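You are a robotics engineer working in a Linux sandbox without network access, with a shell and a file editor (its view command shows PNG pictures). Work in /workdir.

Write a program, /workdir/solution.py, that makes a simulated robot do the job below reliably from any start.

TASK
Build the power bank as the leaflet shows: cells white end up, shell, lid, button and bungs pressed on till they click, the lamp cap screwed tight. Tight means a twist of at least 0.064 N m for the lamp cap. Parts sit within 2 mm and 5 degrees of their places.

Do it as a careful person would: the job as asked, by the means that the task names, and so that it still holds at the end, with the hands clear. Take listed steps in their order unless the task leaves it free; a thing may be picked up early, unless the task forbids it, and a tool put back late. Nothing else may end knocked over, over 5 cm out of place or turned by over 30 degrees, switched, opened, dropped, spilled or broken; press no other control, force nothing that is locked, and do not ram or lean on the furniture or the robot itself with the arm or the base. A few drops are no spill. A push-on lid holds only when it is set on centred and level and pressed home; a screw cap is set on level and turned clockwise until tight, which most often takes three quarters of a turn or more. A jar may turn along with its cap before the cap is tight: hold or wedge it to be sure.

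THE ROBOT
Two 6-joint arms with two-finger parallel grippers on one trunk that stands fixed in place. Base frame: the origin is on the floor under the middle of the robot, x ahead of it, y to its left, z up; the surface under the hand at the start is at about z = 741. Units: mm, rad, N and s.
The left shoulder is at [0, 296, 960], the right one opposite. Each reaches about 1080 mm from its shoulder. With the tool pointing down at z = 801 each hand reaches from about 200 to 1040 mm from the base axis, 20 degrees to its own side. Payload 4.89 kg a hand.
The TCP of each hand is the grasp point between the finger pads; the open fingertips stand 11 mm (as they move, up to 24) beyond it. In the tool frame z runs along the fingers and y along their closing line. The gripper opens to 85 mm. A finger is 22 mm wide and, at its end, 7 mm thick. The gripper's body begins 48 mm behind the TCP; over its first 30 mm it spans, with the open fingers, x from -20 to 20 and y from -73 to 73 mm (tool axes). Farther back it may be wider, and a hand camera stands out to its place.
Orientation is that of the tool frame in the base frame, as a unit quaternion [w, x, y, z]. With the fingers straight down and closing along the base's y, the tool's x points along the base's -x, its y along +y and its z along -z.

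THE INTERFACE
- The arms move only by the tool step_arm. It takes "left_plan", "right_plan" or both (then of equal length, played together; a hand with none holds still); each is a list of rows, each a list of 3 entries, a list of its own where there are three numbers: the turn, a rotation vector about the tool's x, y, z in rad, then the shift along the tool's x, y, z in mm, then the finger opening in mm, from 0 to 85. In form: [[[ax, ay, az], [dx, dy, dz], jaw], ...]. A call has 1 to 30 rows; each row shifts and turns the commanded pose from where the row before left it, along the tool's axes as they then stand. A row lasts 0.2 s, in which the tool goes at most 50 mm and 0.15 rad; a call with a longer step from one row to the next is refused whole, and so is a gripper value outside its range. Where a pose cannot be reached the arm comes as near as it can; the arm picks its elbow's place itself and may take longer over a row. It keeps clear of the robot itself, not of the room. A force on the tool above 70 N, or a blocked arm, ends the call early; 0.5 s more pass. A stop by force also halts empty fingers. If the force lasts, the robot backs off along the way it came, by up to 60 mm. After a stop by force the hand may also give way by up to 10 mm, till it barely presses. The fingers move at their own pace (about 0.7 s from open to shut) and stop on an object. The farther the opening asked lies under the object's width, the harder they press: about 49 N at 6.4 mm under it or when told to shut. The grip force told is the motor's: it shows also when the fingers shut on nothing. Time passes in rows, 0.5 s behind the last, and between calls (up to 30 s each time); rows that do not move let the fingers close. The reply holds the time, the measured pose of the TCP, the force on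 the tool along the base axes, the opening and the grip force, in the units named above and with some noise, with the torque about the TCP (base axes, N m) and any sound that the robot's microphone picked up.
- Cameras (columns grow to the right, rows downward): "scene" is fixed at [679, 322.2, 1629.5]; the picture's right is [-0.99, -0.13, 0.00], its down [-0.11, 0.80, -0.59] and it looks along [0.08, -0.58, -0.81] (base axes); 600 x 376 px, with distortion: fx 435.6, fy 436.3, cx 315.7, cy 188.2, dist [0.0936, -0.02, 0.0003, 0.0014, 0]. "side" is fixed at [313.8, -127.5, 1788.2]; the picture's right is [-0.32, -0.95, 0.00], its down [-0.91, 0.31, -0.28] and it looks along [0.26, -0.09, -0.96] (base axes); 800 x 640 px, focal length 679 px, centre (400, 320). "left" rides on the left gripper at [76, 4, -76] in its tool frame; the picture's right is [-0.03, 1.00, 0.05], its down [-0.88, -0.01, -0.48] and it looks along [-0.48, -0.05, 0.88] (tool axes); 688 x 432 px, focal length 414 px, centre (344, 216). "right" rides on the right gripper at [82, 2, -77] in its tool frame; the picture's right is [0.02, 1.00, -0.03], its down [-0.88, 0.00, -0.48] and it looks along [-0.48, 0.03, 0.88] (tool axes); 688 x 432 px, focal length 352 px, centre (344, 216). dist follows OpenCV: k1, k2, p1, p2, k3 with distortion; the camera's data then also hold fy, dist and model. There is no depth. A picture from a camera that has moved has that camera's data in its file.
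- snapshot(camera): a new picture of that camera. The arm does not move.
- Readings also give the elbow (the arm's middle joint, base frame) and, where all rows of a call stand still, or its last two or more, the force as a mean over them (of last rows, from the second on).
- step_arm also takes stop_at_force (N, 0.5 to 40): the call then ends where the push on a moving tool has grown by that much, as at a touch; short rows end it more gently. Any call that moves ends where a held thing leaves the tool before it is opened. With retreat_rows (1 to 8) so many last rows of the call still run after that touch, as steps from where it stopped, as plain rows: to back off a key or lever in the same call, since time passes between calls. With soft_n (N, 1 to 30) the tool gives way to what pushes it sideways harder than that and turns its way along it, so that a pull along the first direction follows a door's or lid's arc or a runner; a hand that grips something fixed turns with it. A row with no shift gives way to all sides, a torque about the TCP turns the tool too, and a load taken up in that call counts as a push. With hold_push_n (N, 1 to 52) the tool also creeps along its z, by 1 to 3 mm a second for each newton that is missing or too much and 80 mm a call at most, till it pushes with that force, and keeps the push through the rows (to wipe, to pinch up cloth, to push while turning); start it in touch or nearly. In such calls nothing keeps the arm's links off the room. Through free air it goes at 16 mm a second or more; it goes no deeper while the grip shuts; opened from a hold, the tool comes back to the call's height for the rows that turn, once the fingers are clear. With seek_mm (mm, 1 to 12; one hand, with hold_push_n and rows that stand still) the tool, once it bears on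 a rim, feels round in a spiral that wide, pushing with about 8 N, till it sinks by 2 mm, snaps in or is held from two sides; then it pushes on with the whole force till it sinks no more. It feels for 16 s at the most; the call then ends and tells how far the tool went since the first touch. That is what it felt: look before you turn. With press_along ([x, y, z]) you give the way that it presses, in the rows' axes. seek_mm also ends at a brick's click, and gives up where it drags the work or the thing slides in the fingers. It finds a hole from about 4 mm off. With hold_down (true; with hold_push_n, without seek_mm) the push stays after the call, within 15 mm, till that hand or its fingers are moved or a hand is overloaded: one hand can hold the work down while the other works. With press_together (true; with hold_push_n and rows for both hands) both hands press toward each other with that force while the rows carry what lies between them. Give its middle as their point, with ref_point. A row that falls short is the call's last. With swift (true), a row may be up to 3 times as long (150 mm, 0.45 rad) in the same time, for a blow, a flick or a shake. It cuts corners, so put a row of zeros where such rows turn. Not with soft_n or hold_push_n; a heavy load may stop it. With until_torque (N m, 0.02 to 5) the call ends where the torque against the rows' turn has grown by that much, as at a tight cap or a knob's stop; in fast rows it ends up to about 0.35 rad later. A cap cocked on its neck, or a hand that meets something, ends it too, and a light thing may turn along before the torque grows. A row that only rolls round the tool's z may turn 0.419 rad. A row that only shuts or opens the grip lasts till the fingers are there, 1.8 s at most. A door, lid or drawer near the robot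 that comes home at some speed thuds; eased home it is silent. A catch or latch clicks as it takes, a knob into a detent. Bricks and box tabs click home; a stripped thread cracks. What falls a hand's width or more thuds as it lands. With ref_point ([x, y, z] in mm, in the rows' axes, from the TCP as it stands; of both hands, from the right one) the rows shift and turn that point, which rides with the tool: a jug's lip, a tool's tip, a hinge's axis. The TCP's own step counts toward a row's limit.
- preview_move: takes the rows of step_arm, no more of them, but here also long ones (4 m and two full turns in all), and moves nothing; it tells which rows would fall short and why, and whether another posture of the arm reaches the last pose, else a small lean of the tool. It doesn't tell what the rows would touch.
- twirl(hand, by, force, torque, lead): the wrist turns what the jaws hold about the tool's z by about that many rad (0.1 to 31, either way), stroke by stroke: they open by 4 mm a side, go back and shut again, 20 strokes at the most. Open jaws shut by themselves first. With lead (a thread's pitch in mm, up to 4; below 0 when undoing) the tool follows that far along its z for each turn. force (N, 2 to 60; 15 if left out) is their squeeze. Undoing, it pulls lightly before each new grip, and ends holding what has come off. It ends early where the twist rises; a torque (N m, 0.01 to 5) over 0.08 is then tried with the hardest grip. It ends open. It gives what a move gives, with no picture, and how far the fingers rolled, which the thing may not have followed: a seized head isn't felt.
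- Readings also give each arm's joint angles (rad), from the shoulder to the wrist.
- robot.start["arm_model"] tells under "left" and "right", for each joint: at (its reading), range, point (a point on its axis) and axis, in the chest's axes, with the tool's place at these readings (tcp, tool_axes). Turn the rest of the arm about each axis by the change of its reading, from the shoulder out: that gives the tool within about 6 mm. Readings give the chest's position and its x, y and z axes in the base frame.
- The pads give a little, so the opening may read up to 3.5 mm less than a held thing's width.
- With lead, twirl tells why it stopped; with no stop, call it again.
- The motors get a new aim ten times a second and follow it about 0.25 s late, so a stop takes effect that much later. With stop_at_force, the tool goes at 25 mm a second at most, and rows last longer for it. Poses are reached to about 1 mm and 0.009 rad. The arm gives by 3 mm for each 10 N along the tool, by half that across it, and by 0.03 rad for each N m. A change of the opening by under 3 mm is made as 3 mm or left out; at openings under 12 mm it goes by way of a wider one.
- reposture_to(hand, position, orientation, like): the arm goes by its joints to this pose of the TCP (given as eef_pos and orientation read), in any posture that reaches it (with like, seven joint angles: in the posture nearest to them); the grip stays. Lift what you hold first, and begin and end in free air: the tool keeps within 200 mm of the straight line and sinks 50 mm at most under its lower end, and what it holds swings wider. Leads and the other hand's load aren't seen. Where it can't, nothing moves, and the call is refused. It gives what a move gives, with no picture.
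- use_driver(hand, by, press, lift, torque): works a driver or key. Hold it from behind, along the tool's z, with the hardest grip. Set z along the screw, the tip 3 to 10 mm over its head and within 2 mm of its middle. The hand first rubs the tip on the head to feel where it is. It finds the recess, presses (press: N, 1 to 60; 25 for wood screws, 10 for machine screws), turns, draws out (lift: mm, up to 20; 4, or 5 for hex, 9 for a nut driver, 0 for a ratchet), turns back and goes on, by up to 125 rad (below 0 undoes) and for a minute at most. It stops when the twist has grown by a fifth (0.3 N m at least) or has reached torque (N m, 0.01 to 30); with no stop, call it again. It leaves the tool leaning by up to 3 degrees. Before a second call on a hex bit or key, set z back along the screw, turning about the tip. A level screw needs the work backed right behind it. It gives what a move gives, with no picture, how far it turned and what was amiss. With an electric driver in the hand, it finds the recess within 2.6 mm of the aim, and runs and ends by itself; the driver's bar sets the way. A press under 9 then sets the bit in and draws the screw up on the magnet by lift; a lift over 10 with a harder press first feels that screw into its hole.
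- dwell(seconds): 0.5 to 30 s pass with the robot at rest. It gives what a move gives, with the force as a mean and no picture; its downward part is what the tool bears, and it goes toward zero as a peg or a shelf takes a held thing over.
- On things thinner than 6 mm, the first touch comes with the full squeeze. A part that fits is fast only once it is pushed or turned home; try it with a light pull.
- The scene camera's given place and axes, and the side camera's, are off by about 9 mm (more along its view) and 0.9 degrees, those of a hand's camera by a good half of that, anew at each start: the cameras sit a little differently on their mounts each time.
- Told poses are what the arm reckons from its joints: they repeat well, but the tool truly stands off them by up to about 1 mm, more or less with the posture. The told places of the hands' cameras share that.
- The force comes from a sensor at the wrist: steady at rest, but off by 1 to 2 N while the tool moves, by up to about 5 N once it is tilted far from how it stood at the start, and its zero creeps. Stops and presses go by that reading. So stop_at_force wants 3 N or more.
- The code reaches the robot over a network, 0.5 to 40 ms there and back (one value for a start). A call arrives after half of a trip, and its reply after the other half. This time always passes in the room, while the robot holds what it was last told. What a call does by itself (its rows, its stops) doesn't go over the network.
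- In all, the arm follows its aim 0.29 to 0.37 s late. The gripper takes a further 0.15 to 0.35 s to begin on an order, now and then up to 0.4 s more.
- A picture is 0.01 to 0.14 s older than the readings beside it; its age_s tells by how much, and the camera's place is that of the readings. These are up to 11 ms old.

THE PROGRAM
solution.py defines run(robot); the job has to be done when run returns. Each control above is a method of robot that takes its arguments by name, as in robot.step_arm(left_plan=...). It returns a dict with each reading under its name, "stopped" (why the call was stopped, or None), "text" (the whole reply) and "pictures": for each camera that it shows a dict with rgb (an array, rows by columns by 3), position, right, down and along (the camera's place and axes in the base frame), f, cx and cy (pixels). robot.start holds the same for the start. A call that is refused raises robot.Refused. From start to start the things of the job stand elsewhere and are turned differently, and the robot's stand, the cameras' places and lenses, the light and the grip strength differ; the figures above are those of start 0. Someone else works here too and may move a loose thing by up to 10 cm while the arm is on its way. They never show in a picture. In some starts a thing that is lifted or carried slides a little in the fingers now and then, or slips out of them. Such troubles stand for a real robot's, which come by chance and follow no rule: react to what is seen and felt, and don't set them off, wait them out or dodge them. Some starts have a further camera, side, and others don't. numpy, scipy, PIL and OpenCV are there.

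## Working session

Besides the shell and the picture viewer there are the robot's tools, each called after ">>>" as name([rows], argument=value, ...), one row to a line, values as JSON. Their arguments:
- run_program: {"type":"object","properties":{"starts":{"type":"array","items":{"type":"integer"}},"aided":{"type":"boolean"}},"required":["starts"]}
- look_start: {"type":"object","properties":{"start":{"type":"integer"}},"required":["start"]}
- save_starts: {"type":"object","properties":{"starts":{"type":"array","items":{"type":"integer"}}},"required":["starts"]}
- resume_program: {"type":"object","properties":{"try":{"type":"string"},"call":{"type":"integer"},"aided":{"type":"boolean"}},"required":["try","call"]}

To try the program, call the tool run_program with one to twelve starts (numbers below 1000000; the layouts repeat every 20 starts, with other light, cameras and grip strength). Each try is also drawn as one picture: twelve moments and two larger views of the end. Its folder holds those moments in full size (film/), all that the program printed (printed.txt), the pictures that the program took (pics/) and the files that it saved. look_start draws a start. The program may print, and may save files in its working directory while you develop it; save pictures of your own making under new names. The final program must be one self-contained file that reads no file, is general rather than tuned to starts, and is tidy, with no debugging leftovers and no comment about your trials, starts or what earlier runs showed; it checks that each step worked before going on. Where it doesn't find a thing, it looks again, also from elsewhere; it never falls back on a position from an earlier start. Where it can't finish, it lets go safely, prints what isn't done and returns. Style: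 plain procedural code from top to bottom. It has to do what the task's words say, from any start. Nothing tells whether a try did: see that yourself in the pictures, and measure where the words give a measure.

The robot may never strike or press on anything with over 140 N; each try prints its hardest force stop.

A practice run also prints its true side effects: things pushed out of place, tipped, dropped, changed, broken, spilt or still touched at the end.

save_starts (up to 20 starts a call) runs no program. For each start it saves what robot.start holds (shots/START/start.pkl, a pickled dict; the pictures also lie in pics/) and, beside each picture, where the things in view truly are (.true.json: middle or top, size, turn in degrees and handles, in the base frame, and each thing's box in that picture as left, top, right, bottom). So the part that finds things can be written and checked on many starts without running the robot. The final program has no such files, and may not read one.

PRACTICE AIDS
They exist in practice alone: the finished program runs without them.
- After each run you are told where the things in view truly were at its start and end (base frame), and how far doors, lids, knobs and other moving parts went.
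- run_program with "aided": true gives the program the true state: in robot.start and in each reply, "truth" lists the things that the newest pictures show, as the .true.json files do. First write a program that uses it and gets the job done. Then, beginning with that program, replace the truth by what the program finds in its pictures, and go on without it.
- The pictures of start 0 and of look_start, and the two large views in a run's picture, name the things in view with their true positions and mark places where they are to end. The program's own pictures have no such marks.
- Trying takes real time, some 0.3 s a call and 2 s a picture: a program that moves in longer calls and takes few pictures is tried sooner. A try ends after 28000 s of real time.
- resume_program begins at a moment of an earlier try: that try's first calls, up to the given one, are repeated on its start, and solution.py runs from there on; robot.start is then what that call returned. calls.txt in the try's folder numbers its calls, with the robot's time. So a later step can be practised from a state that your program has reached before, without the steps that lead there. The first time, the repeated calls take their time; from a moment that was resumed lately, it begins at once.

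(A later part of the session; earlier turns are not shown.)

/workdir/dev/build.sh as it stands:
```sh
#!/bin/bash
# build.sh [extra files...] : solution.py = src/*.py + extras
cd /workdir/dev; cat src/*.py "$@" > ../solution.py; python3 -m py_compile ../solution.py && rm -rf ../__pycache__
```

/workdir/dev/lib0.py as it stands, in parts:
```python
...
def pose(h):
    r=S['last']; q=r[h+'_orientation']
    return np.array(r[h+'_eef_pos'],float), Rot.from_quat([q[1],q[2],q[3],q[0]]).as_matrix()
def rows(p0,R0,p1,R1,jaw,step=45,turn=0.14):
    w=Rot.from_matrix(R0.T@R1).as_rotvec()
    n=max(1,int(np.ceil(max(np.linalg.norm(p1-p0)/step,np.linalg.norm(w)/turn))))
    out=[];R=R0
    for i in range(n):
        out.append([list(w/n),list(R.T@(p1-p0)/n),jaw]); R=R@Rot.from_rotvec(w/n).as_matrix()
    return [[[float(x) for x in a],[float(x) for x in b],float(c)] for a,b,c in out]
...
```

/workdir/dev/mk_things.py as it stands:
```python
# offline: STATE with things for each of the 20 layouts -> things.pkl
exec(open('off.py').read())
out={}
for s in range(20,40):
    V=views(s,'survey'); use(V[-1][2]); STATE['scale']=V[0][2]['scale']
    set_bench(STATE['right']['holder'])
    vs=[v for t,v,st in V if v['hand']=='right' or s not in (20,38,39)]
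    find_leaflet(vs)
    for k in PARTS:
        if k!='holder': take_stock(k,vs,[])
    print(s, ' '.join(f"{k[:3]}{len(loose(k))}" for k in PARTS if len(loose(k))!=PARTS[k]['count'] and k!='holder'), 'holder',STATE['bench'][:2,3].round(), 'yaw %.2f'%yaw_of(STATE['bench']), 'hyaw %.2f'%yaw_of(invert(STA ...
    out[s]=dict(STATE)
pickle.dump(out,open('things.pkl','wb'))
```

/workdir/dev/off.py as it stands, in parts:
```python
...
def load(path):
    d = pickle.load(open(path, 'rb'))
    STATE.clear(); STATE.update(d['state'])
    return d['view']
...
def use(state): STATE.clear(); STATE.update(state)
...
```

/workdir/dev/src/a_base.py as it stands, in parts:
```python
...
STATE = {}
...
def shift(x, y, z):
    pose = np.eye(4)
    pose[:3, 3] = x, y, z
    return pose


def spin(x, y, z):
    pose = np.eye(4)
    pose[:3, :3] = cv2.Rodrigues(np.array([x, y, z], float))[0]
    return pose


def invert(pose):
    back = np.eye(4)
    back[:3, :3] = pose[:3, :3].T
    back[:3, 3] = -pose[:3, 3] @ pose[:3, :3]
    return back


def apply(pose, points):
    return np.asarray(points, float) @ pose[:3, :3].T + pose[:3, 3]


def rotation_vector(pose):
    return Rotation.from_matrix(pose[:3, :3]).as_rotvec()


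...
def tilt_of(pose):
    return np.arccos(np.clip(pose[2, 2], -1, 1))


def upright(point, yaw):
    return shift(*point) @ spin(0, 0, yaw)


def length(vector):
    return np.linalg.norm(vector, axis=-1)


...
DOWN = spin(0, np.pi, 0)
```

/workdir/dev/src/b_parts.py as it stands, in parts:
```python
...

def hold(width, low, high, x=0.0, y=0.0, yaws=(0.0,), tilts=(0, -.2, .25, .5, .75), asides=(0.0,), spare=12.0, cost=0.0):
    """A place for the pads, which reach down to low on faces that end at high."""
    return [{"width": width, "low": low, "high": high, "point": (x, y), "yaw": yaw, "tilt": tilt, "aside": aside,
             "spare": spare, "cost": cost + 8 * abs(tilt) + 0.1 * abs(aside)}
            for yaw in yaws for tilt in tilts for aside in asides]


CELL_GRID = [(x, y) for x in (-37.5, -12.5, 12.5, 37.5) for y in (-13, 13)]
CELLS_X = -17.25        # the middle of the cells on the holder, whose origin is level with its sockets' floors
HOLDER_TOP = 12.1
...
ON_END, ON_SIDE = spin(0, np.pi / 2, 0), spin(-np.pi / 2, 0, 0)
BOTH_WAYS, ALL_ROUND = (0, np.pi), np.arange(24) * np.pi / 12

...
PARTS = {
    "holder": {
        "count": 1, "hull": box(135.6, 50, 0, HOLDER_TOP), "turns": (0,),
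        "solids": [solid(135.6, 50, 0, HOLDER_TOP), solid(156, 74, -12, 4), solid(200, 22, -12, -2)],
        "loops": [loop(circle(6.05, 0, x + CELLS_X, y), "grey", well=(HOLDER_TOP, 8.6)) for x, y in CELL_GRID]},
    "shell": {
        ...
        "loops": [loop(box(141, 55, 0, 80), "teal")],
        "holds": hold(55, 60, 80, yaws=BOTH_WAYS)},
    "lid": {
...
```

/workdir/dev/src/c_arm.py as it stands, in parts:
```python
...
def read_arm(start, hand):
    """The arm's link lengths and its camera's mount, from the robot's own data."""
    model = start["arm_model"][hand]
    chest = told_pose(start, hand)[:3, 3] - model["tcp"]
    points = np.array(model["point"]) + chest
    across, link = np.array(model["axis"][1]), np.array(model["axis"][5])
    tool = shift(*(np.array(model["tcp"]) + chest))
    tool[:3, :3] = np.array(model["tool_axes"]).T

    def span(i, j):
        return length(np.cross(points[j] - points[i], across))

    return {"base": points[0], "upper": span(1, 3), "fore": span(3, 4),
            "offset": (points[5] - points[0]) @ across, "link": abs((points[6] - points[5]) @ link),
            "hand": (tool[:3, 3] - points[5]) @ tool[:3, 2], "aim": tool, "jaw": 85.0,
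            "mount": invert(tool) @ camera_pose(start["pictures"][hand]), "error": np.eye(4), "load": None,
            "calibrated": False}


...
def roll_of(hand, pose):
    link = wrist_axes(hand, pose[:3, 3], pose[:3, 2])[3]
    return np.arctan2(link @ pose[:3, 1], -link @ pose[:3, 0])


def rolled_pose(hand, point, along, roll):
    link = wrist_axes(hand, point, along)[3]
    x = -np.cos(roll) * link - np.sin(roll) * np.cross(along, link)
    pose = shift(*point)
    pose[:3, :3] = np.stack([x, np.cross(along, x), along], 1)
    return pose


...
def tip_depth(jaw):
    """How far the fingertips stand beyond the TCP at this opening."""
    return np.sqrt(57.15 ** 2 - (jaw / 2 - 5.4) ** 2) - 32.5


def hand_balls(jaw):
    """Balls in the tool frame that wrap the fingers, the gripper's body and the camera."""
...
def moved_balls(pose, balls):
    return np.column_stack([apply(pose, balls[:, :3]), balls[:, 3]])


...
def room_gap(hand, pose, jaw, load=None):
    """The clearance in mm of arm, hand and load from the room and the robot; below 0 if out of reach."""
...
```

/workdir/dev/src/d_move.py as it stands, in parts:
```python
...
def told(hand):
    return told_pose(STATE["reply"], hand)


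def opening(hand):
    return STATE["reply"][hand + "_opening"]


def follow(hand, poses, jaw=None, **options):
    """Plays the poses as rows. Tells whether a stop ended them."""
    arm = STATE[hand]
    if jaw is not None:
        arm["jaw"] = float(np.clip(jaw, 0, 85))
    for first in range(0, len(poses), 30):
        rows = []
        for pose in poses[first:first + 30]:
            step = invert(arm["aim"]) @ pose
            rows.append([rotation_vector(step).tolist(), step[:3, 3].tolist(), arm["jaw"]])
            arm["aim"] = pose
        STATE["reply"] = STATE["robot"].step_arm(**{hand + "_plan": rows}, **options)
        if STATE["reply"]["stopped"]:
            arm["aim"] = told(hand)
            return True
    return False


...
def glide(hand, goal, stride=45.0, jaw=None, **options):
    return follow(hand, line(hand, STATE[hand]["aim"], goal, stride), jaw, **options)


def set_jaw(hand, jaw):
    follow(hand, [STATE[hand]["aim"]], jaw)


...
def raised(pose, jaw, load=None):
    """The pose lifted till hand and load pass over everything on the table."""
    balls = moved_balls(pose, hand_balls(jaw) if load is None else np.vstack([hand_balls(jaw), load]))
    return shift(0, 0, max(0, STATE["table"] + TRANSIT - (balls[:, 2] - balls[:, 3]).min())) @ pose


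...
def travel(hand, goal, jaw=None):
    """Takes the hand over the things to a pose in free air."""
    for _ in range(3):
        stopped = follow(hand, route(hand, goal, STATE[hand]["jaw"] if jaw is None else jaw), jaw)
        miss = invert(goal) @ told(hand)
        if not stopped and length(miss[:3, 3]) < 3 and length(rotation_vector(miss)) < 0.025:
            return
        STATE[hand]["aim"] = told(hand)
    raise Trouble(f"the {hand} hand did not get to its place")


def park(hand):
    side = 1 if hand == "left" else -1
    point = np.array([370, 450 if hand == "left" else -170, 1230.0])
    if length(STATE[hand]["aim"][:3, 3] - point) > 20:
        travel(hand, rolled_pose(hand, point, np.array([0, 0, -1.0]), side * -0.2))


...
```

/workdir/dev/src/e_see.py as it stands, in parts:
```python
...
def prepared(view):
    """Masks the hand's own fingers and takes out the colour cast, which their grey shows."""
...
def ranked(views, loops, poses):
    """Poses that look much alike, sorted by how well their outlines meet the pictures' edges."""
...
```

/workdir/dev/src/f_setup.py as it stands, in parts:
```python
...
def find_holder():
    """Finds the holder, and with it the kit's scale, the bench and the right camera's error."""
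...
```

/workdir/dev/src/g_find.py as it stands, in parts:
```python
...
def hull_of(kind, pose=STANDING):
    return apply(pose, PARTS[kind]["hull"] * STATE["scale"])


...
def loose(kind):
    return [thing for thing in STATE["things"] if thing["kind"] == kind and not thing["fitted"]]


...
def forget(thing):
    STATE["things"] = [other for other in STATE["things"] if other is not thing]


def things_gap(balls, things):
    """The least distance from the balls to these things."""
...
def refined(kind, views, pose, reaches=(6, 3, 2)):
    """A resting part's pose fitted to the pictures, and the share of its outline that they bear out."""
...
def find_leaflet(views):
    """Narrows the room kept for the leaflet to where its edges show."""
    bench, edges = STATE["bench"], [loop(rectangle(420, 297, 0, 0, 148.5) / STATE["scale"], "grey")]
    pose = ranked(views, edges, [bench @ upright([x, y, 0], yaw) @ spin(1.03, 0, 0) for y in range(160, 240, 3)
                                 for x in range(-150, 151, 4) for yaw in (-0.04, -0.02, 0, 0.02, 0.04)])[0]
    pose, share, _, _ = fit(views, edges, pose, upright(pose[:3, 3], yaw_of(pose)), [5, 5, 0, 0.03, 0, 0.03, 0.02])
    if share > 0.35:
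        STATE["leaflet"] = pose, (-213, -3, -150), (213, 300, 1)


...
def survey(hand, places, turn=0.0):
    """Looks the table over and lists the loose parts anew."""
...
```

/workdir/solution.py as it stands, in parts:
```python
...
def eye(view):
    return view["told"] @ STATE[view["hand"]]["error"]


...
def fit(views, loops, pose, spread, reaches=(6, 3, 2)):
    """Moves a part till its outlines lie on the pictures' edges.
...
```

View /workdir/dev/v.png

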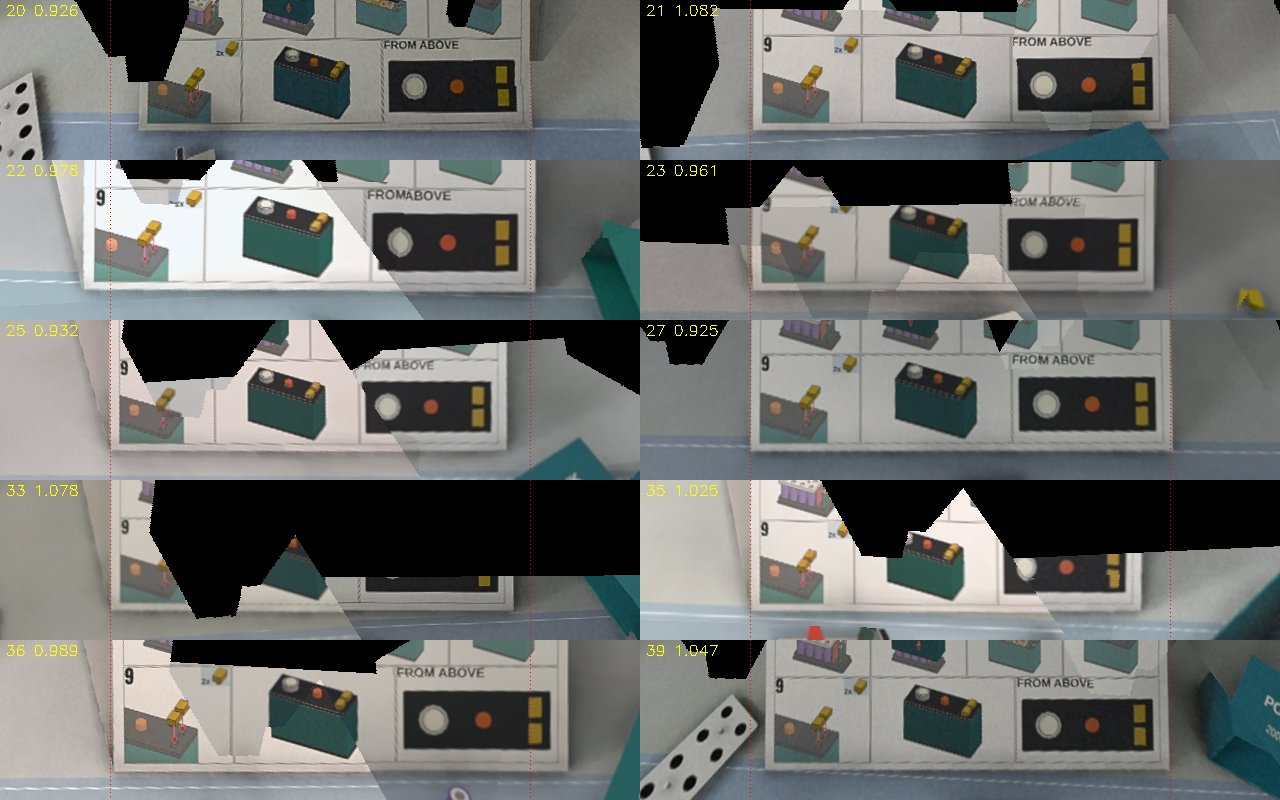

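```bash
cd /workdir/dev; python3 - <<'E'
import re
p='src/g_find.py'; t=open(p).read()
t=t.replace('''[5, 5, 0, 0.03, 0, 0.03, 0.02])
    if share > 0.35:
        STATE["leaflet"] = pose, (-213, -3, -150), (213, 300, 1)
''','''[5, 5, 0, 0.03, 0, 0.03])
    if share > 0.35:
        grown = ranked(views, edges, [pose @ shift(x, 0, 0) @ np.diag([size, size, 1, 1]) for x in range(-40, 41, 2)
                                      for size in np.arange(0.88, 1.125, 0.01)])[0]
        size, pose[:3, 3] = length(grown[:3, 0]), grown[:3, 3]
        STATE["leaflet"] = pose, (-214 * size, -3, -150), (214 * size, 300 * size, 1)
''')
open(p,'w').write(t)

p='src/b_parts.py'; t=open(p).read()
old=t[t.index('def hold('):t.index('CELL_GRID =')]
t=t.replace(old,'''def hold(width, low, high, x=0.0, y=0.0, yaws=(0.0,), tilts=(0, -.2, .25, .5, .75), asides=(0.0,), spare=12.0,
         cost=0.0, fetch=False):
    """Places for the pads, which reach down to low on faces that end at high; some serve only to fetch."""
    return [{"width": width, "low": low, "high": high, "point": (x, y), "yaw": yaw, "tilt": tilt, "aside": aside,
             "spare": spare, "cost": cost + 8 * abs(tilt) + 0.1 * abs(aside), "fetch": fetch}
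            for yaw in yaws for tilt in tilts for aside in asides]


''')
t=t.replace('''"holds": hold(55, 60, 80, yaws=BOTH_WAYS)},''','''"holds": hold(55, 60, 80, yaws=BOTH_WAYS) + [
            pinch for x in (-69.5, 69.5)
            for pinch in hold(2, 58, 80, x, yaws=ACROSS, tilts=(-1.1, -.9, -.7, .7, .9, 1.1), spare=16, fetch=True)]},''')
t=t.replace('BOTH_WAYS, ALL_ROUND = (0, np.pi), np.arange(24) * np.pi / 12','BOTH_WAYS, ACROSS, ALL_ROUND = (0, np.pi), (np.pi / 2, -np.pi / 2), np.arange(24) * np.pi / 12')
open(p,'w').write(t)
E
cat > src/h_grasp.py <<'E'
# ---------------------------------------------------------------- choosing a grip

def grip_of(hold):
    """The tool's pose in the part's frame."""
    scale = STATE["scale"]
    tool = DOWN @ spin(0, hold["tilt"], 0)
    pad = apply(tool, [[x, 0, tip_depth(hold["width"] * scale) - z] for x in range(-11, 12) for z in range(30)])
    lift = hold["low"] * scale - pad[:, 2].min()
    middle = pad[pad[:, 2] + lift <= hold["high"] * scale, 0].mean()
    return upright([*np.multiply(hold["point"], scale), lift], hold["yaw"]) @ shift(hold["aside"] - middle, 0, 0) @ tool


def hand_gap(tool, jaw, things):
    """The room in mm that the hand has to spare from the table and these things."""
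    balls = moved_balls(tool, hand_balls(jaw))
    large = balls[:, 3] > 10
    balls[:, 3] += 3 * large
    return min((balls[:, 2] - balls[:, 3] - 20 * large).min() - STATE["table"] + 2.5, things_gap(balls, things))


def backed(tool, distance):
    return tool @ shift(0, 0, -distance)


def access(hand, kind, pose, hold, others):
    """The best way to have this hold on a part at this pose, as (cost, tool pose); the cost is infinite if there is none."""
    jaw, grip = hold["width"] * STATE["scale"] + hold["spare"], grip_of(hold)
    best = np.inf, None
    for turn in PARTS[kind]["turns"]:
        tool = pose @ spin(0, 0, turn) @ grip
        if tool[2, 2] > -0.4 or abs(tool[2, 1]) > 0.1:
            continue
        cost = 0.3 * abs(roll_of(hand, tool))
        room = min(room_gap(hand, place, jaw) for place in (tool, raised(backed(tool, LOOK_BACK), jaw)))
        if room > 5 and cost < best[0]:
            gap = min(hand_gap(backed(tool, back), jaw, others) for back in (0, 12, 25, 45))
            own = hand_gap(tool, jaw, [{"kind": kind, "pose": pose}])
            cost += 0.2 * max(0, 20 - room) + 2 * max(0, 3 - gap) + 0.1 * max(0, 10 - gap)
            if min(gap, own) > 0.3 and cost < best[0]:
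                best = cost, tool
    return best


def plan(thing, goals, fetching=False):
    """The best hand and hold to take a thing to one of the goals, or None."""
    kind, others = thing["kind"], [other for other in STATE["things"] if other is not thing]
    best = {"cost": np.inf}
    for hold in sorted(PARTS[kind]["holds"], key=lambda hold: hold["cost"]):
        for hand, extra in (("right", 0), ("left", 3)):
            cost = hold["cost"] + extra
            if cost < best["cost"] and (fetching or not hold["fetch"]):
                taking, take = access(hand, kind, thing["pose"], hold, others)
                for goal, far in goals:
                    if cost + taking + far < best["cost"]:
                        putting, put = access(hand, kind, goal, hold, others)
                        if cost + taking + far + putting < best["cost"]:
                            best = {"cost": cost + taking + far + putting, "hand": hand, "hold": hold, "take": take,
                                    "put": put}
    return best if "hand" in best else None


E
sed -i 's/^TRANSIT = 135 .*/&\nLOOK_BACK = 60          # how far behind its place the hand stops for a close look/' src/c_arm.py
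cat > p1.py <<'E'
exec(open('off.py').read())
S=pickle.load(open('things.pkl','rb'))
STEPS=[('cell',x+CELLS_X,y,0) for x,y in CELL_GRID]+[('divider',38,0,2),('board',56,0,2),('spacer',CELLS_X,0,58),('plate',CELLS_X,0,68),('shell',0,0,2),('lid',0,0,76),('button',5,0,87),('cap',-42.2,0,87),('bung',56,-12,83),('bung',56,12,83)]
for s in [int(a) for a in sys.argv[1:]] or range(20,40):
    use(S[s]); t0=time.time()
    for h in ('left','right'):
        STATE[h]['aim']=rolled_pose(h,np.array([370,450 if h=='left' else -170,1230.]),np.array([0,0,-1.]),0)
    H=STATE['things'][0]['pose']; o=f'{s}:'
    for k,x,y,z in STEPS:
        goal=H@shift(*np.array([x,y,z])*STATE['scale'])
        P=[(plan(t,[(goal,0)]),t) for t in loose(k)[:1]]
        if not P: o+=f' {k[:3]}?'; continue
        p,t=P[0]
        if p is None: o+=f' {k[:3]}:NONE%s'%apply(invert(STATE['bench']),t['pose'][:3,3])[:2].round().astype(int) if k!='shell' or tilt_of(t['pose'])<1 else ''
        elif p['hand']=='left' or p['hold']['tilt'] or p['cost']>4: o+=f" {k[:3]}:{p['hand'][0]}{p['hold']['tilt']}/{p['cost']:.0f}"
        t['pose']=goal; t['fitted']=True
    print(o,'%.0fs'%(time.time()-t0))
E
python3 mk_things.py | cut -c1-12 | tr '\n' ' '; python3 p1.py
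```

```text
20  holder [ 21  holder [ 22  holder [ 23  holder [ 24  holder [ 25  holder [ 26  holder [ 27 but0 hold 28  holder [ 29  holder [ 30  holder [ 31 she0 hold 32  holder [ 33 she0 hold 34  holder [ 35 she0 hold 36  holder [ 37  holder [ 38  holder [ 39  holder [ 20: spa:r0.5/5 but:r0.75/8 cap:r0.25/4 bun:r0/6 bun:r0.25/5 4s
21: spa:l0.75/10 lid:r0.25/5 bun:NONE[ 32 -84] bun:NONE[355 -50] 2s
22: but:r0.5/5 bun:r0/4 bun:r0.25/5 3s
23: div:r-0.2/3 pla:l-0.2/6 bun:NONE[289 201] bun:l0.5/10 3s
24: she:r-0.2/3 lid:l0/4 but:r0.75/8 bun:r0/4 bun:r0/4 2s
25: cel:r0.25/4 cel:l0/5 div:l0/4 boa:r-0.2/2 spa:l0/4 pla:r0.5/5 lid:r-0.2/3 but:r0.5/6 bun:r0.25/6 bun:r0/5 5s
26: bun:NONE[350  63] bun:NONE[389   5] 3s
27: but? bun:r-0.2/5 bun:NONE[383 188] 4s
28: div:r-0.2/3 pla:l0/4 bun:r-0.2/5 bun:NONE[362 -81] 4s
29: but:r-0.2/3 cap:r0.25/5 bun:NONE[ 384 -180] bun:r0/4 3s
30: pla:l-0.2/6 but:r-0.2/3 cap:r0.75/8 bun:r0/4 bun:r0/4 3s
31: cel:r-0.2/2 cel:r-0.2/2 cel:r0.25/6 cel:r-0.2/4 div:r0.5/5 boa:r0.5/5 pla:l0.75/11 she? lid:r0.25/3 cap:r-0.2/3 bun:NONE[ 380 -144] bun:r0/4 4s
32: div:r-0.2/3 boa:r-0.2/3 cap:r-0.2/3 bun:r0/5 bun:r0/5 4s
33: cel:r-0.2/2 cel:r-0.2/2 cel:r-0.2/2 cel:r-0.2/3 div:l0/4 boa:l0/4 spa:l0/4 pla:l-0.2/6 she? lid:r0.5/5 but:r-0.2/3 cap:r-0.2/3 bun:r0/4 bun:NONE[25 63] 3s
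34: bun:r0/4 bun:r0/4 3s
35: div:l0/4 boa:l0/4 spa:l0/4 pla:l-0.2/6 she? but:r-0.2/3 cap:r-0.2/3 bun:r0/4 bun:r0/4 3s
36: div:l0/4 boa:l0/4 pla:l0/5 bun:r0/5 bun:r0/5 3s
37: bun:r0.5/7 bun:r-0.2/5 4s
38: bun:r0/5 bun:r0/5 3s
39: spa:r-0.2/3 cap:r-0.2/3 bun:r0/4 bun:r0/4 3s
```

```bash
cd /workdir/dev; cat > hook.py <<'E'


import pickle as _pickle, time as _time
np.set_printoptions(precision=2, suppress=True, linewidth=160)
_C = {"call": 0, "truth": None}
class _Spy:
    def __init__(self, robot):
        self._robot, self.start, self.Refused = robot, robot.start, robot.Refused
    def __getattr__(self, name):
        def call(**k):
            r = getattr(self._robot, name)(**k)
            _C["call"] += 1
            _C["truth"] = r.get("truth")
            if name == "snapshot":
                _C["raw"] = r["pictures"][k["camera"]]["rgb"]
            else:
                with open("log.txt", "a") as f:
                    h = "left" if "left_plan" in k or k.get("hand") == "left" else "right"
                    extra = [l for l in r["text"].split("\n") if not l.startswith(("time_s", "left_", "right_", "chest"))]
                    print(_C["call"], name[:5], h[0], {a: b for a, b in k.items() if "plan" not in a} or "", r["time_s"], r[h + "_eef_pos"], "F", r[h + "_force"], "M", r[h + "_moment"], "o", r[h + "_opening"], r[h + "_grasp_force"], " | ".join(extra), file=f)
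            return r
        return call
def _state():
    state = {k: v for k, v in STATE.items() if k not in ("robot", "reply")}
    state["reply"] = {k: v for k, v in STATE["reply"].items() if k not in ("pictures", "arm_model")}
    for h in ("left", "right"):
        if state[h]["load"]:
            state[h] = {**state[h], "load": {k: v for k, v in state[h]["load"].items() if k != "view"}}
    return state
_snap = snap
def snap(hand):
    view = _snap(hand)
    raw = {k: view[k] for k in ("hand", "told", "f", "centre", "jaw")}
    raw["png"] = cv2.imencode(".png", _C["raw"])[1]
    import inspect as _i
    tag = "/".join(f.function for f in _i.stack(0)[1:4])
    _pickle.dump({"view": raw, "state": _state(), "truth": _C["truth"], "tag": tag}, open("v%04d.pkl" % _C["call"], "wb"))
    return view
def mark(name=""):
    _pickle.dump(_state(), open("s%04d.pkl" % _C["call"], "wb"))
    note("MARK", name)
def note(*a):
    with open("notes.txt", "a") as f:
        print(_C["call"], *[round(float(x), 2) if isinstance(x, (float, np.floating)) else x for x in a], file=f)
def six(pose):
    return np.r_[pose[:3, 3], np.degrees(rotation_vector(pose))].round(1)
_run = run
def run(robot):
    spy = _Spy(robot)
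    if "_RESUME" in globals():
        _C["call"] = _RESUME[0]
        STATE.update(_pickle.loads(_RESUME[1]), robot=spy)
        if "right_eef_pos" in robot.start:
            STATE["reply"] = robot.start
        return resumed()
    return _run(spy)
E
cat > mkresume.py <<'E'
import sys,glob
d=glob.glob(f'/workdir/runs/{int(sys.argv[1]):03d}_start'+(sys.argv[3] if len(sys.argv)>3 else '*'))[0]; n=int(sys.argv[2])
open('/workdir/dev/resume.py','w').write('\n_RESUME = (%d, %r)\n'%(n,open(f'{d}/s{n:04d}.pkl','rb').read()))
E
cat >> off.py <<'E'
def rundir(r, s='*'): return glob.glob(f'/workdir/runs/{r:03d}_start{s}')[0]
def V(d, n):
    d = pickle.load(open(f'{d}/v{n:04d}.pkl', 'rb')); use(d['state']); v = d['view']
    v['rgb'] = cv2.imdecode(v.pop('png'), 1); v = prepared(v); v['tag'] = d['tag']; v['truth'] = d['truth']; v['n'] = n
    return v
def nums(d): return [int(f[-8:-4]) for f in sorted(glob.glob(d + '/v????.pkl'))]
def six(pose): return np.r_[pose[:3, 3], np.degrees(rotation_vector(pose))].round(1)
def note(*a): print(*a)
def label(im, t): cv2.putText(im, str(t), (4, 14), 0, .5, (0, 255, 255)); return im
E
cat > t1.py <<'E'
def close_looks(hand, hover, jaw):
    high = backed(hover, (raised(hover, jaw) - hover)[2, 3] / -hover[2, 2])
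    views = []
    for roll in sorted((1.4, -1.4, 0.8, -0.8), key=lambda roll: (-abs(roll), abs(roll_of(hand, hover) + roll))):
        side = raised(high @ spin(0, 0, roll), jaw)
        if not views and room_gap(hand, side, jaw) > 8:
            travel(hand, side, jaw)
            views.append(snap(hand))
    travel(hand, hover, jaw)
    return views + [snap(hand)]

def force(hand): return np.array(STATE["reply"][hand + "_force"])

def touch(hand, goal, n=4, stride=1.5):
    stopped = glide(hand, goal, stride, stop_at_force=n)
    return stopped

def balls_of(kind):
    return np.column_stack([hull_of(kind), np.full(len(hull_of(kind)), 2.0)])

def pick(thing, goal, under=8, fetching=False):
    kind = thing["kind"]
    way = plan(thing, [(goal, 0)], fetching)
    hand, hold = way["hand"], way["hold"]
    width = hold["width"] * STATE["scale"]
    jaw = width + hold["spare"]
    grip = invert(thing["pose"]) @ way["take"]
    views = close_looks(hand, backed(way["take"], LOOK_BACK), jaw)
    pose, share = refined(kind, views, thing["pose"], (10, 5, 3, 2))
    note(kind, "plan", hand, {k: hold[k] for k in ("tilt", "aside")}, way["cost"], "share", share, six(invert(thing["pose"]) @ pose), "z", pose[2, 3] - STATE["table"])
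    thing["pose"] = pose
    take = pose @ grip
    glide(hand, backed(take, 30))
    glide(hand, take, 4, stop_at_force=6)
    set_jaw(hand, width - under)
    note("grip", opening(hand) - width, force(hand), "miss", six(invert(take) @ told(hand)))
    snap(hand)
    STATE[hand]["load"] = {"grip": invert(grip_of(hold)), "balls": balls_of(kind), "kind": kind}
    forget(thing)
    glide(hand, shift(0, 0, 25) @ take, 5)
    return way

def run(robot):
    STATE.update(robot=robot, reply=robot.start, table=741.0, scale=1.0)
    for hand in ("left", "right"):
        STATE[hand] = read_arm(robot.start, hand)
    park("left"); park("right")
    find_holder()
    survey("right", [(-310, -170), (-310, 150), (-30, 150), (250, 150), (250, -170), (-30, -170)])
    note({k: len(loose(k)) for k in PARTS}, STATE["scale"], STATE["table"])
    mark("surveyed")
    hand = "right"
    for jaw in (0, 20, 55, 85):
        p = apply(STATE["bench"], [0, -200, tip_depth(jaw)])
        tool = upright(p, 0) @ DOWN
        if jaw == 0: travel(hand, backed(tool, 15), jaw)
        glide(hand, backed(tool, 8), jaw=jaw)
        f0 = force(hand)
        touch(hand, backed(tool, -6), 3, 0.5)
        note("touch", jaw, told(hand)[2, 3] - p[2], force(hand) - f0)
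        glide(hand, backed(tool, 20))
    H, s = STATE["things"][0]["pose"], STATE["scale"]
    for x, y in CELL_GRID:
        goal = H @ shift((x + CELLS_X) * s, y * s, 0)
        way = pick(loose("cell")[0], goal)
        hand, put = way["hand"], way["put"]
        travel(hand, shift(0, 0, 85) @ put)
        snap(hand)
        glide(hand, shift(0, 0, 17) @ put, 15)
        note("hover miss", six(invert(shift(0, 0, 17) @ put) @ told(hand)))
        st = touch(hand, shift(0, 0, -6) @ put, 6)
        note("down", st, told(hand)[:3, 3] - put[:3, 3], force(hand))
        set_jaw(hand, 18 * s + 7)
        glide(hand, backed(put, 30), 10)
        views = close_looks(hand, backed(put, LOOK_BACK), 40)
        pose, share, _, _ = fit(views, PARTS["cell"]["loops"][1:], goal, goal, [3, 3, 3])
        note("placed", share, six(invert(goal) @ pose))
        STATE["things"].append({"kind": "cell", "pose": goal, "fitted": True})
    mark("cells")
E
./build.sh t1.py hook.py
```

```text
(no output)
```

>>> run_program(starts=[21])

```text
start 21: the program ran to its end; ended at 359 s after 193 calls; force stops 0; side effects: none; picture: runs/013_start21/film.png
truly, at the start (base frame, mm): purple cell middle [625.0, 54.0, 781.0], turned -103.0 degrees; purple cell middle [854.0, -33.0, 781.0], turned -28.0 degrees; purple cell middle [734.0, -16.0, 785.0], turned -18.0 degrees; purple cell middle [778.0, -26.0, 785.0], turned -121.0 degrees; purple cell middle [724.0, -59.0, 785.0], turned 6.0 degrees; purple cell middle [768.0, -69.0, 785.0], turned -63.0 degrees; purple cell middle [638.0, -153.0, 781.0], turned -92.0 degrees; purple cell middle [710.0, -167.0, 781.0], turned 79.0 degrees; fibre divider middle [892.0, -131.0, 784.0], turned -106.0 degrees; charging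 board middle [879.0, -176.0, 790.0], turned -106.0 degrees; cell spacer middle [942.0, -21.0, 754.0], turned 114.0 degrees; contact plate middle [842.0, -282.0, 762.0], turned -98.0 degrees; case shell middle [834.0, -431.0, 775.0], turned -88.0 degrees; case lid middle [747.0, -608.0, 755.0], turned 67.0 degrees; lamp cap middle [648.0, -389.0, 754.0], turned 43.0 degrees; button cap middle [503.0, -506.0, 751.0], turned -89.0 degrees
truly, at the end (base frame, mm): purple cell middle [744.0, -252.0, 794.0], turned -68.0 degrees; purple cell middle [776.0, -230.0, 794.0], turned -52.0 degrees; purple cell middle [739.0, -279.0, 794.0], turned 17.0 degrees; purple cell middle [763.0, -310.0, 794.0], turned 169.0 degrees; purple cell middle [767.0, -283.0, 794.0], turned -64.0 degrees; purple cell middle [735.0, -306.0, 794.0], turned -28.0 degrees; purple cell middle [749.0, -226.0, 794.0], turned -101.0 degrees; purple cell middle [772.0, -256.0, 794.0], turned 9.0 degrees; fibre divider middle [892.0, -131.0, 784.0], turned -106.0 degrees; charging board middle [879.0, -176.0, 790.0], turned -106.0 degrees; cell spacer middle [942.0, -21.0, 754.0], turned 114.0 degrees; contact plate middle [842.0, -282.0, 762.0], turned -98.0 degrees; case shell middle [834.0, -431.0, 775.0], turned -88.0 degrees; case lid middle [747.0, -608.0, 755.0], turned 67.0 degrees; lamp cap middle [648.0, -389.0, 754.0], turned 43.0 degrees; button cap middle [503.0, -506.0, 751.0], turned -89.0 degrees
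```

```bash
cd /workdir/runs/013_start21; cat notes.txt; tail -12 log.txt | cut -c1-260; tail -3 calls.txt | cut -c1-150
```

```text
28 {'holder': 0, 'shell': 1, 'lid': 1, 'spacer': 1, 'plate': 1, 'cell': 8, 'divider': 1, 'board': 1, 'cap': 1, 'button': 1, 'bung': 2} 1.08 745.62
28 MARK surveyed
31 touch 0 -0.81 [ 0.3 -0.5  0.2]
34 touch 20 -0.58 [-0.4  0.2  0.8]
37 touch 55 -0.32 [-0.3  0.4  0.6]
40 touch 85 -0.19 [0.3 0.2 0. ]
45 cell plan right {'tilt': 0, 'aside': 0} 0.01 share 1.0 [-0.1 -0.4 -0.4  0.   0.   0. ] z 0.16
48 grip 0.12 [0.7 0.7 1.1] miss [-0.1 -0.4 -0.1  0.  -0.2  0.4]
53 hover miss [ 0.4 -1.4 -0.3 -0.2 -0.2  0.2]
54 down True [ 0.1  -1.45  0.2 ] [0.3 0.7 1.2]
60 placed 1.0 [ 0.9  0.3 -0.4  0.   0.   0. ]
64 cell plan right {'tilt': 0, 'aside': 0} 0.09 share 0.99 [ 0.3 -0.3 -0.1  0.   0.   0. ] z 0.12
67 grip 0.12 [0.  0.5 0.5] miss [ 0.   0.2  0.8  0.2 -0.1 -0.1]
72 hover miss [ 0.6 -0.5  0.4  0.2 -0.2 -0.1]
73 down True [-0.12 -0.29 -0.7 ] [0.3 0.4 1.3]
79 placed 1.0 [ 0.2  0.2 -0.5  0.   0.   0. ]
83 cell plan right {'tilt': 0, 'aside': 0} 0.5 share 0.99 [ 0.3 -0.1 -1.   0.   0.   0. ] z -0.13
86 grip 0.12 [0.6 0.5 0.9] miss [-0.6  0.4 -0.9 -0.3 -0.1  0.3]
91 hover miss [-0.2  0.2  0.9 -0.2 -0.1  0.2]
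92 down True [-0.02  0.22  0.8 ] [0.  0.7 1.3]
98 placed 1.0 [ 0.6 -0.5  0.2  0.   0.   0. ]
102 cell plan right {'tilt': 0, 'aside': 5.5} 1.48 share 0.97 [-0.1 -0.7 -0.4  0.   0.   0. ] z 0.21
105 grip 0.12 [0.6 0.7 1. ] miss [ 0.7 -0.   1.   0.1  0.   0.1]
110 hover miss [ 0.8 -0.1  0.7  0.2  0.2 -0.1]
111 down True [-0.43  0.46 -1.1 ] [0.7 0.6 1. ]
117 placed 1.0 [ 0.   0.2 -0.5  0.   0.   0. ]
121 cell plan right {'tilt': 0, 'aside': 0} 0.56 share 0.85 [ 0.2 -0.6 -0.3  0.   0.   0. ] z 4.7
124 grip 0.12 [0.5 0.4 0.6] miss [ 0.3 -0.6  0.8  0.1 -0.2  0.2]
129 hover miss [ 0.9 -0.   1.1  0.4 -0.2  0.3]
130 down True [-0.55 -0.82 -0.5 ] [0.5 0.4 0.5]
136 placed 1.0 [ 0.2 -0.3 -0.2  0.   0.   0. ]
140 cell plan right {'tilt': 0, 'aside': 5.5} 1.46 share 0.85 [ 0.3 -0.3 -0.5  0.   0.   0. ] z 4.57
143 grip 0.12 [0.8 0.4 0.3] miss [ 0.5  0.3  1.2 -0.2  0.1 -0.5]
148 hover miss [ 0.6  0.5  1.   0.2  0.2 -0.5]
149 down True [ 0.55  0.53 -1.  ] [0.7 0.5 0.6]
155 placed 1.0 [ 0.4  0.1 -0.2  0.   0.   0. ]
159 cell plan right {'tilt': 0, 'aside': 0} 0.59 share 0.87 [-0.5  0.2  0.3  0.   0.   0. ] z 4.0
162 grip 0.12 [0.3 0.4 0.9] miss [-0.8 -0.2  0.8  0.  -0.1  0.2]
167 hover miss [ 0.4  0.2  0.4  0.3 -0.1  0.4]
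168 down True [-0.28 -0.16 -1.2 ] [1.  0.6 1.1]
174 placed 0.98 [ 0.9 -0.2  0.1  0.   0.   0. ]
178 cell plan right {'tilt': 0, 'aside': 5.5} 1.45 share 0.85 [ 0.3 -0.4 -0.5  0.   0.   0. ] z 4.3
181 grip 0.12 [0.7 0.5 0.7] miss [ 0.2  0.8  0.5  0.1  0.4 -0.3]
186 hover miss [ 0.3  0.8  0.3  0.2  0.2 -0.2]
187 down True [ 0.42  0.29 -0.7 ] [0.1 0.4 0.9]
193 placed 1.0 [ 0.5  0.2 -0.5  0.   0.   0. ]
193 MARK cells
177 step_ r  332.6 [782.4, -24.8, 884.3] F [0.1, 0.5, -0.1] M [-0.07, -0.01, 0.0] o 28.3 0.1 right joints allow a turn about the tool's z of: [2.967, -3.142]
179 step_ r  333.6 [782.9, -24.6, 853.5] F [0.3, 0.9, 0.1] M [-0.11, 0.03, 0.0] o 28.3 0.1 right joints allow a turn about the tool's z of: [2.967, -3.142]
180 step_ r {'stop_at_force': 6} 335.8 [783.0, -24.8, 823.6] F [0.5, 0.4, 0.7] M [-0.05, 0.06, 0.01] o 28.3 0.0 right joints allow a turn about the tool's z of: [2.967, -3.142]
181 step_ r  337.6 [783.0, -24.7, 823.7] F [0.7, 0.5, 0.7] M [0.0, 0.08, -0.01] o 19.6 49.0 right joints allow a turn about the tool's z of: [2.967, -3.142]
183 step_ r  339.2 [782.8, -24.9, 848.7] F [0.0, 0.4, -0.4] M [-0.06, -0.02, -0.01] o 19.6 49.0 right joints allow a turn about the tool's z of: [2.967, -3.142]
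184 step_ r  343.2 [767.0, -314.0, 917.2] F [-0.1, 0.3, 0.1] M [-0.05, -0.02, -0.01] o 19.6 48.9 right joints allow a turn about the tool's z of: [2.094, -3.84]
186 step_ r  344.8 [766.6, -313.8, 849.7] F [0.2, 0.7, -0.1] M [-0.11, 0.02, -0.01] o 19.6 49.2 right joints allow a turn about the tool's z of: [2.094, -3.84]
187 step_ r {'stop_at_force': 6} 348.5 [766.5, -314.2, 832.3] F [0.1, 0.4, 0.9] M [-0.06, -0.03, -0.01] o 19.6 49.2 right joints allow a turn about the tool's z of: [2.094, -3.84] | stopped in row 16 (right hand): the force on the tool changed by as much as wa
188 step_ r  349.7 [766.5, -314.2, 832.3] F [-0.3, 0.5, 0.7] M [-0.09, -0.05, 0.0] o 26.3 0.0 right joints allow a turn about the tool's z of: [2.094, -3.84]
189 step_ r  351.1 [765.6, -314.1, 863.3] F [0.1, 0.1, 0.1] M [-0.03, 0.02, -0.01] o 26.3 0.0 right joints allow a turn about the tool's z of: [2.094, -3.84]
190 step_ r  355.2 [766.5, -314.5, 903.6] F [0.3, 0.6, 0.7] M [-0.09, 0.04, -0.01] o 40.3 0.1 right joints allow a turn about the tool's z of: [3.491, -2.443]
192 step_ r  359.5 [766.0, -314.7, 892.5] F [-0.1, 0.7, 0.2] M [-0.1, -0.03, 0.01] o 40.3 0.0 right joints allow a turn about the tool's z of: [2.094, -3.84]
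191 355.2 s snapshot
192 359.5 s step_arm
193 359.5 s snapshot
```

View /workdir/runs/013_start21/film.png

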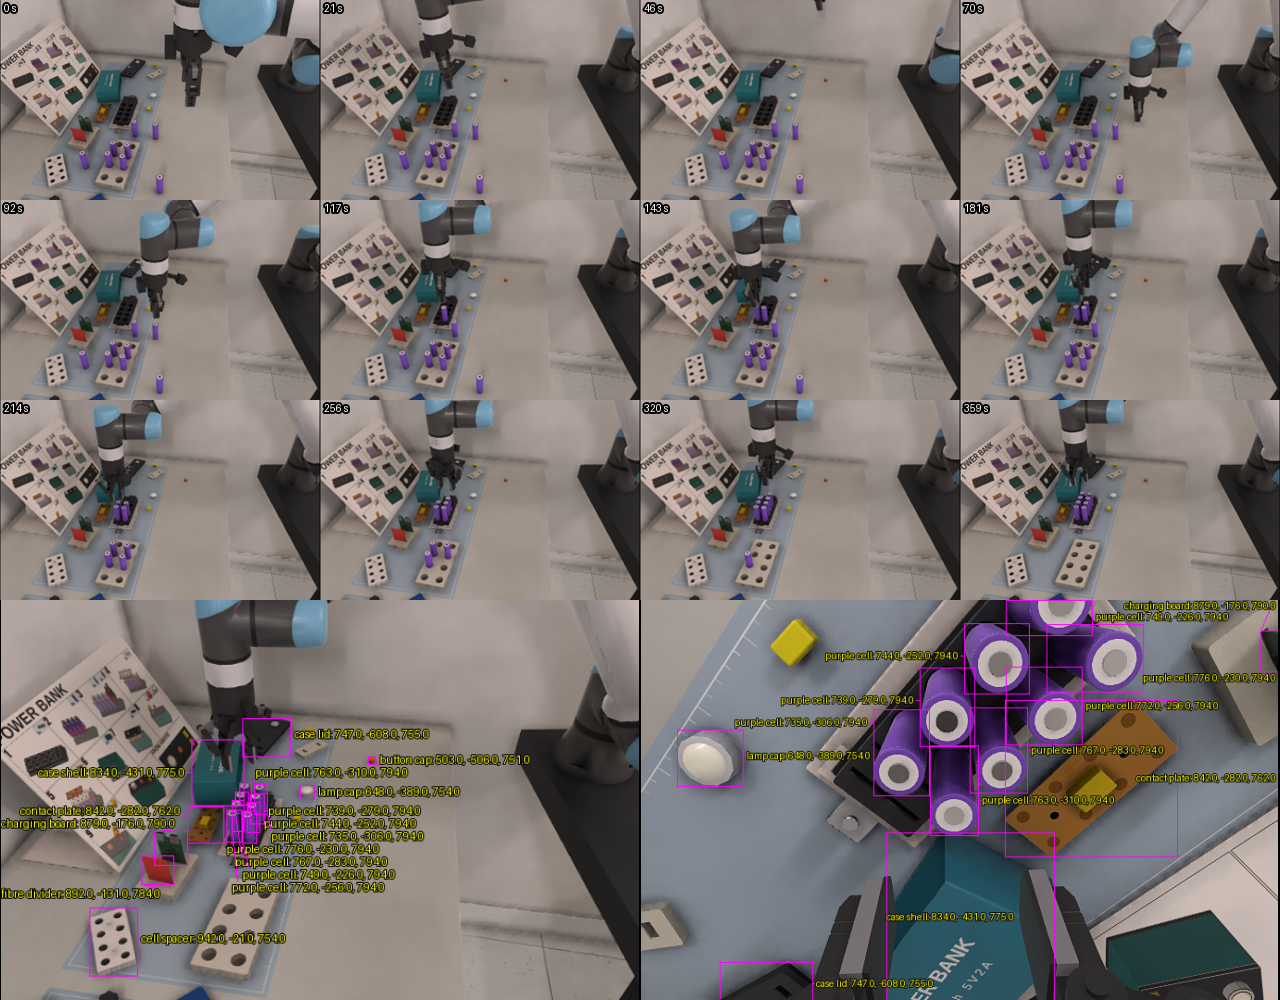

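```bash
cd /workdir/dev; python3 - <<'E'
p='src/d_move.py'; t=open(p).read()
t=t.replace('''            step = invert(arm["aim"]) @ pose
            rows.append([rotation_vector(step).tolist(), step[:3, 3].tolist(), arm["jaw"]])
            arm["aim"] = pose
''','''            step = invert(arm["sent"]) @ pose @ arm["trim"]
            rows.append([rotation_vector(step).tolist(), step[:3, 3].tolist(), arm["jaw"]])
            arm.update(aim=pose, sent=pose @ arm["trim"])
''')
t=t.replace('''            arm["aim"] = told(hand)
            return True''','''            resync(hand)
            return True''')
t=t.replace('''def follow(''','''def resync(hand):
    STATE[hand].update(aim=told(hand), sent=told(hand), trim=np.eye(4))


def follow(''')
t=t.replace('''def set_jaw(''','''def settle(hand, goal, stride=45.0):
    """Goes to a pose and makes up for what the arm falls short by, there and in the moves that follow."""
    glide(hand, goal, stride)
    for _ in range(3):
        miss = invert(told(hand)) @ goal
        if length(miss[:3, 3]) < 0.25 and length(rotation_vector(miss)) < 0.003 or STATE["reply"]["stopped"]:
            return
        STATE[hand]["trim"] = STATE[hand]["trim"] @ miss
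        follow(hand, [goal])


def set_jaw(''')
t=t.replace('''    for _ in range(3):
        stopped = follow(hand, route''','''    STATE[hand]["trim"] = np.eye(4)
    for _ in range(3):
        stopped = follow(hand, route''')
t=t.replace('''        STATE[hand]["aim"] = told(hand)
    raise''','''        resync(hand)
    raise''')
open(p,'w').write(t)
p='src/c_arm.py'; t=open(p).read()
t=t.replace('''"aim": tool, "jaw": 85.0,''','''"aim": tool, "sent": tool, "trim": np.eye(4), "jaw": 85.0,''')
open(p,'w').write(t)
p='hook.py'; t=open(p).read()
t=t.replace('''"right_", "chest"))]''','''"right_", "chest")) and "joints allow" not in l]''')
t=t.replace('''        return resumed()''','''        for h in ("left", "right"):
            STATE[h].setdefault("sent", STATE[h]["aim"]); STATE[h].setdefault("trim", np.eye(4))
        return resumed()''')
open(p,'w').write(t)
t=open('t1.py').read()
t=t.replace('''    glide(hand, backed(take, 30))
''','''    settle(hand, backed(take, 30))
''').replace('''        glide(hand, shift(0, 0, 17) @ put, 15)''','''        settle(hand, shift(0, 0, 17) @ put, 15)''')
t+='''
def trial(kind, x, y, z, above, below, under=8, n=6, yaw=0):
    H, s = STATE["things"][0]["pose"], STATE["scale"]
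    goal = H @ shift(x * s, y * s, z * s) @ spin(0, 0, yaw)
    way = pick(loose(kind)[0], goal, under)
    hand, put = way["hand"], way["put"]
    travel(hand, shift(0, 0, above + 55) @ put)
    snap(hand)
    settle(hand, shift(0, 0, above) @ put, 10)
    note("hover miss", six(invert(shift(0, 0, above) @ put) @ told(hand)))
    snap(hand)
    st = touch(hand, shift(0, 0, -below) @ put, n, 1)
    note("down", st, six(invert(put) @ told(hand)), "z", z + (told(hand) - put)[2, 3] / s, force(hand))
    snap(hand)
    goal = shift(0, 0, (told(hand) - put)[2, 3]) @ goal
    set_jaw(hand, way["hold"]["width"] * s + 7)
    glide(hand, backed(put, 30), 10)
    views = close_looks(hand, backed(put, LOOK_BACK), 85)
    pose, share, _, _ = fit(views, PARTS[kind]["loops"], goal, goal, [3, 3, 3, .05, .05, .05])
    note("placed", share, six(invert(goal) @ pose))
    STATE["things"].append({"kind": kind, "pose": goal, "fitted": True})
    STATE[hand]["load"] = None
    mark(kind)

def resumed():
    STATE["right"]["load"] = None
    trial("divider", 38, 0, 2, 16, 8, 2)
    trial("board", 56, 0, 2, 16, 8)
'''
open('t1.py','w').write(t)
E
python3 mkresume.py 13 193; ./build.sh t1.py hook.py resume.py
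```

```text
(no output)
```

>>> resume_program(try="013_start21", call=193)

```text
start 21: the program ran to its end; ended at 436 s after 54 calls; force stops 0; side effects: none; picture: runs/014_start21/film.png
truly, at the start (base frame, mm): purple cell middle [625.0, 54.0, 781.0], turned -103.0 degrees; purple cell middle [854.0, -33.0, 781.0], turned -28.0 degrees; purple cell middle [734.0, -16.0, 785.0], turned -18.0 degrees; purple cell middle [778.0, -26.0, 785.0], turned -121.0 degrees; purple cell middle [724.0, -59.0, 785.0], turned 6.0 degrees; purple cell middle [768.0, -69.0, 785.0], turned -63.0 degrees; purple cell middle [638.0, -153.0, 781.0], turned -92.0 degrees; purple cell middle [710.0, -167.0, 781.0], turned 79.0 degrees; fibre divider middle [892.0, -131.0, 784.0], turned -106.0 degrees; charging board middle [879.0, -176.0, 790.0], turned -106.0 degrees; cell spacer middle [942.0, -21.0, 754.0], turned 114.0 degrees; contact plate middle [842.0, -282.0, 762.0], turned -98.0 degrees; case shell middle [834.0, -431.0, 775.0], turned -88.0 degrees; case lid middle [747.0, -608.0, 755.0], turned 67.0 degrees; lamp cap middle [648.0, -389.0, 754.0], turned 43.0 degrees; button cap middle [503.0, -506.0, 751.0], turned -89.0 degrees
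truly, at the end (base frame, mm): purple cell middle [744.0, -252.0, 794.0], turned -68.0 degrees; purple cell middle [776.0, -230.0, 794.0], turned -52.0 degrees; purple cell middle [739.0, -278.0, 794.0], turned 17.0 degrees; purple cell middle [763.0, -310.0, 794.0], turned 169.0 degrees; purple cell middle [768.0, -283.0, 794.0], turned -64.0 degrees; purple cell middle [735.0, -306.0, 794.0], turned -28.0 degrees; purple cell middle [749.0, -226.0, 794.0], turned -101.0 degrees; purple cell middle [772.0, -256.0, 794.0], turned 9.0 degrees; fibre divider middle [745.0, -327.0, 792.0], turned -101.0 degrees; charging board middle [743.0, -344.0, 798.0], turned -100.0 degrees; cell spacer middle [942.0, -21.0, 754.0], turned 114.0 degrees; contact plate middle [842.0, -282.0, 762.0], turned -98.0 degrees; case shell middle [834.0, -431.0, 775.0], turned -88.0 degrees; case lid middle [747.0, -608.0, 755.0], turned 67.0 degrees; lamp cap middle [648.0, -389.0, 754.0], turned 43.0 degrees; button cap middle [503.0, -506.0, 751.0], turned -89.0 degrees
```

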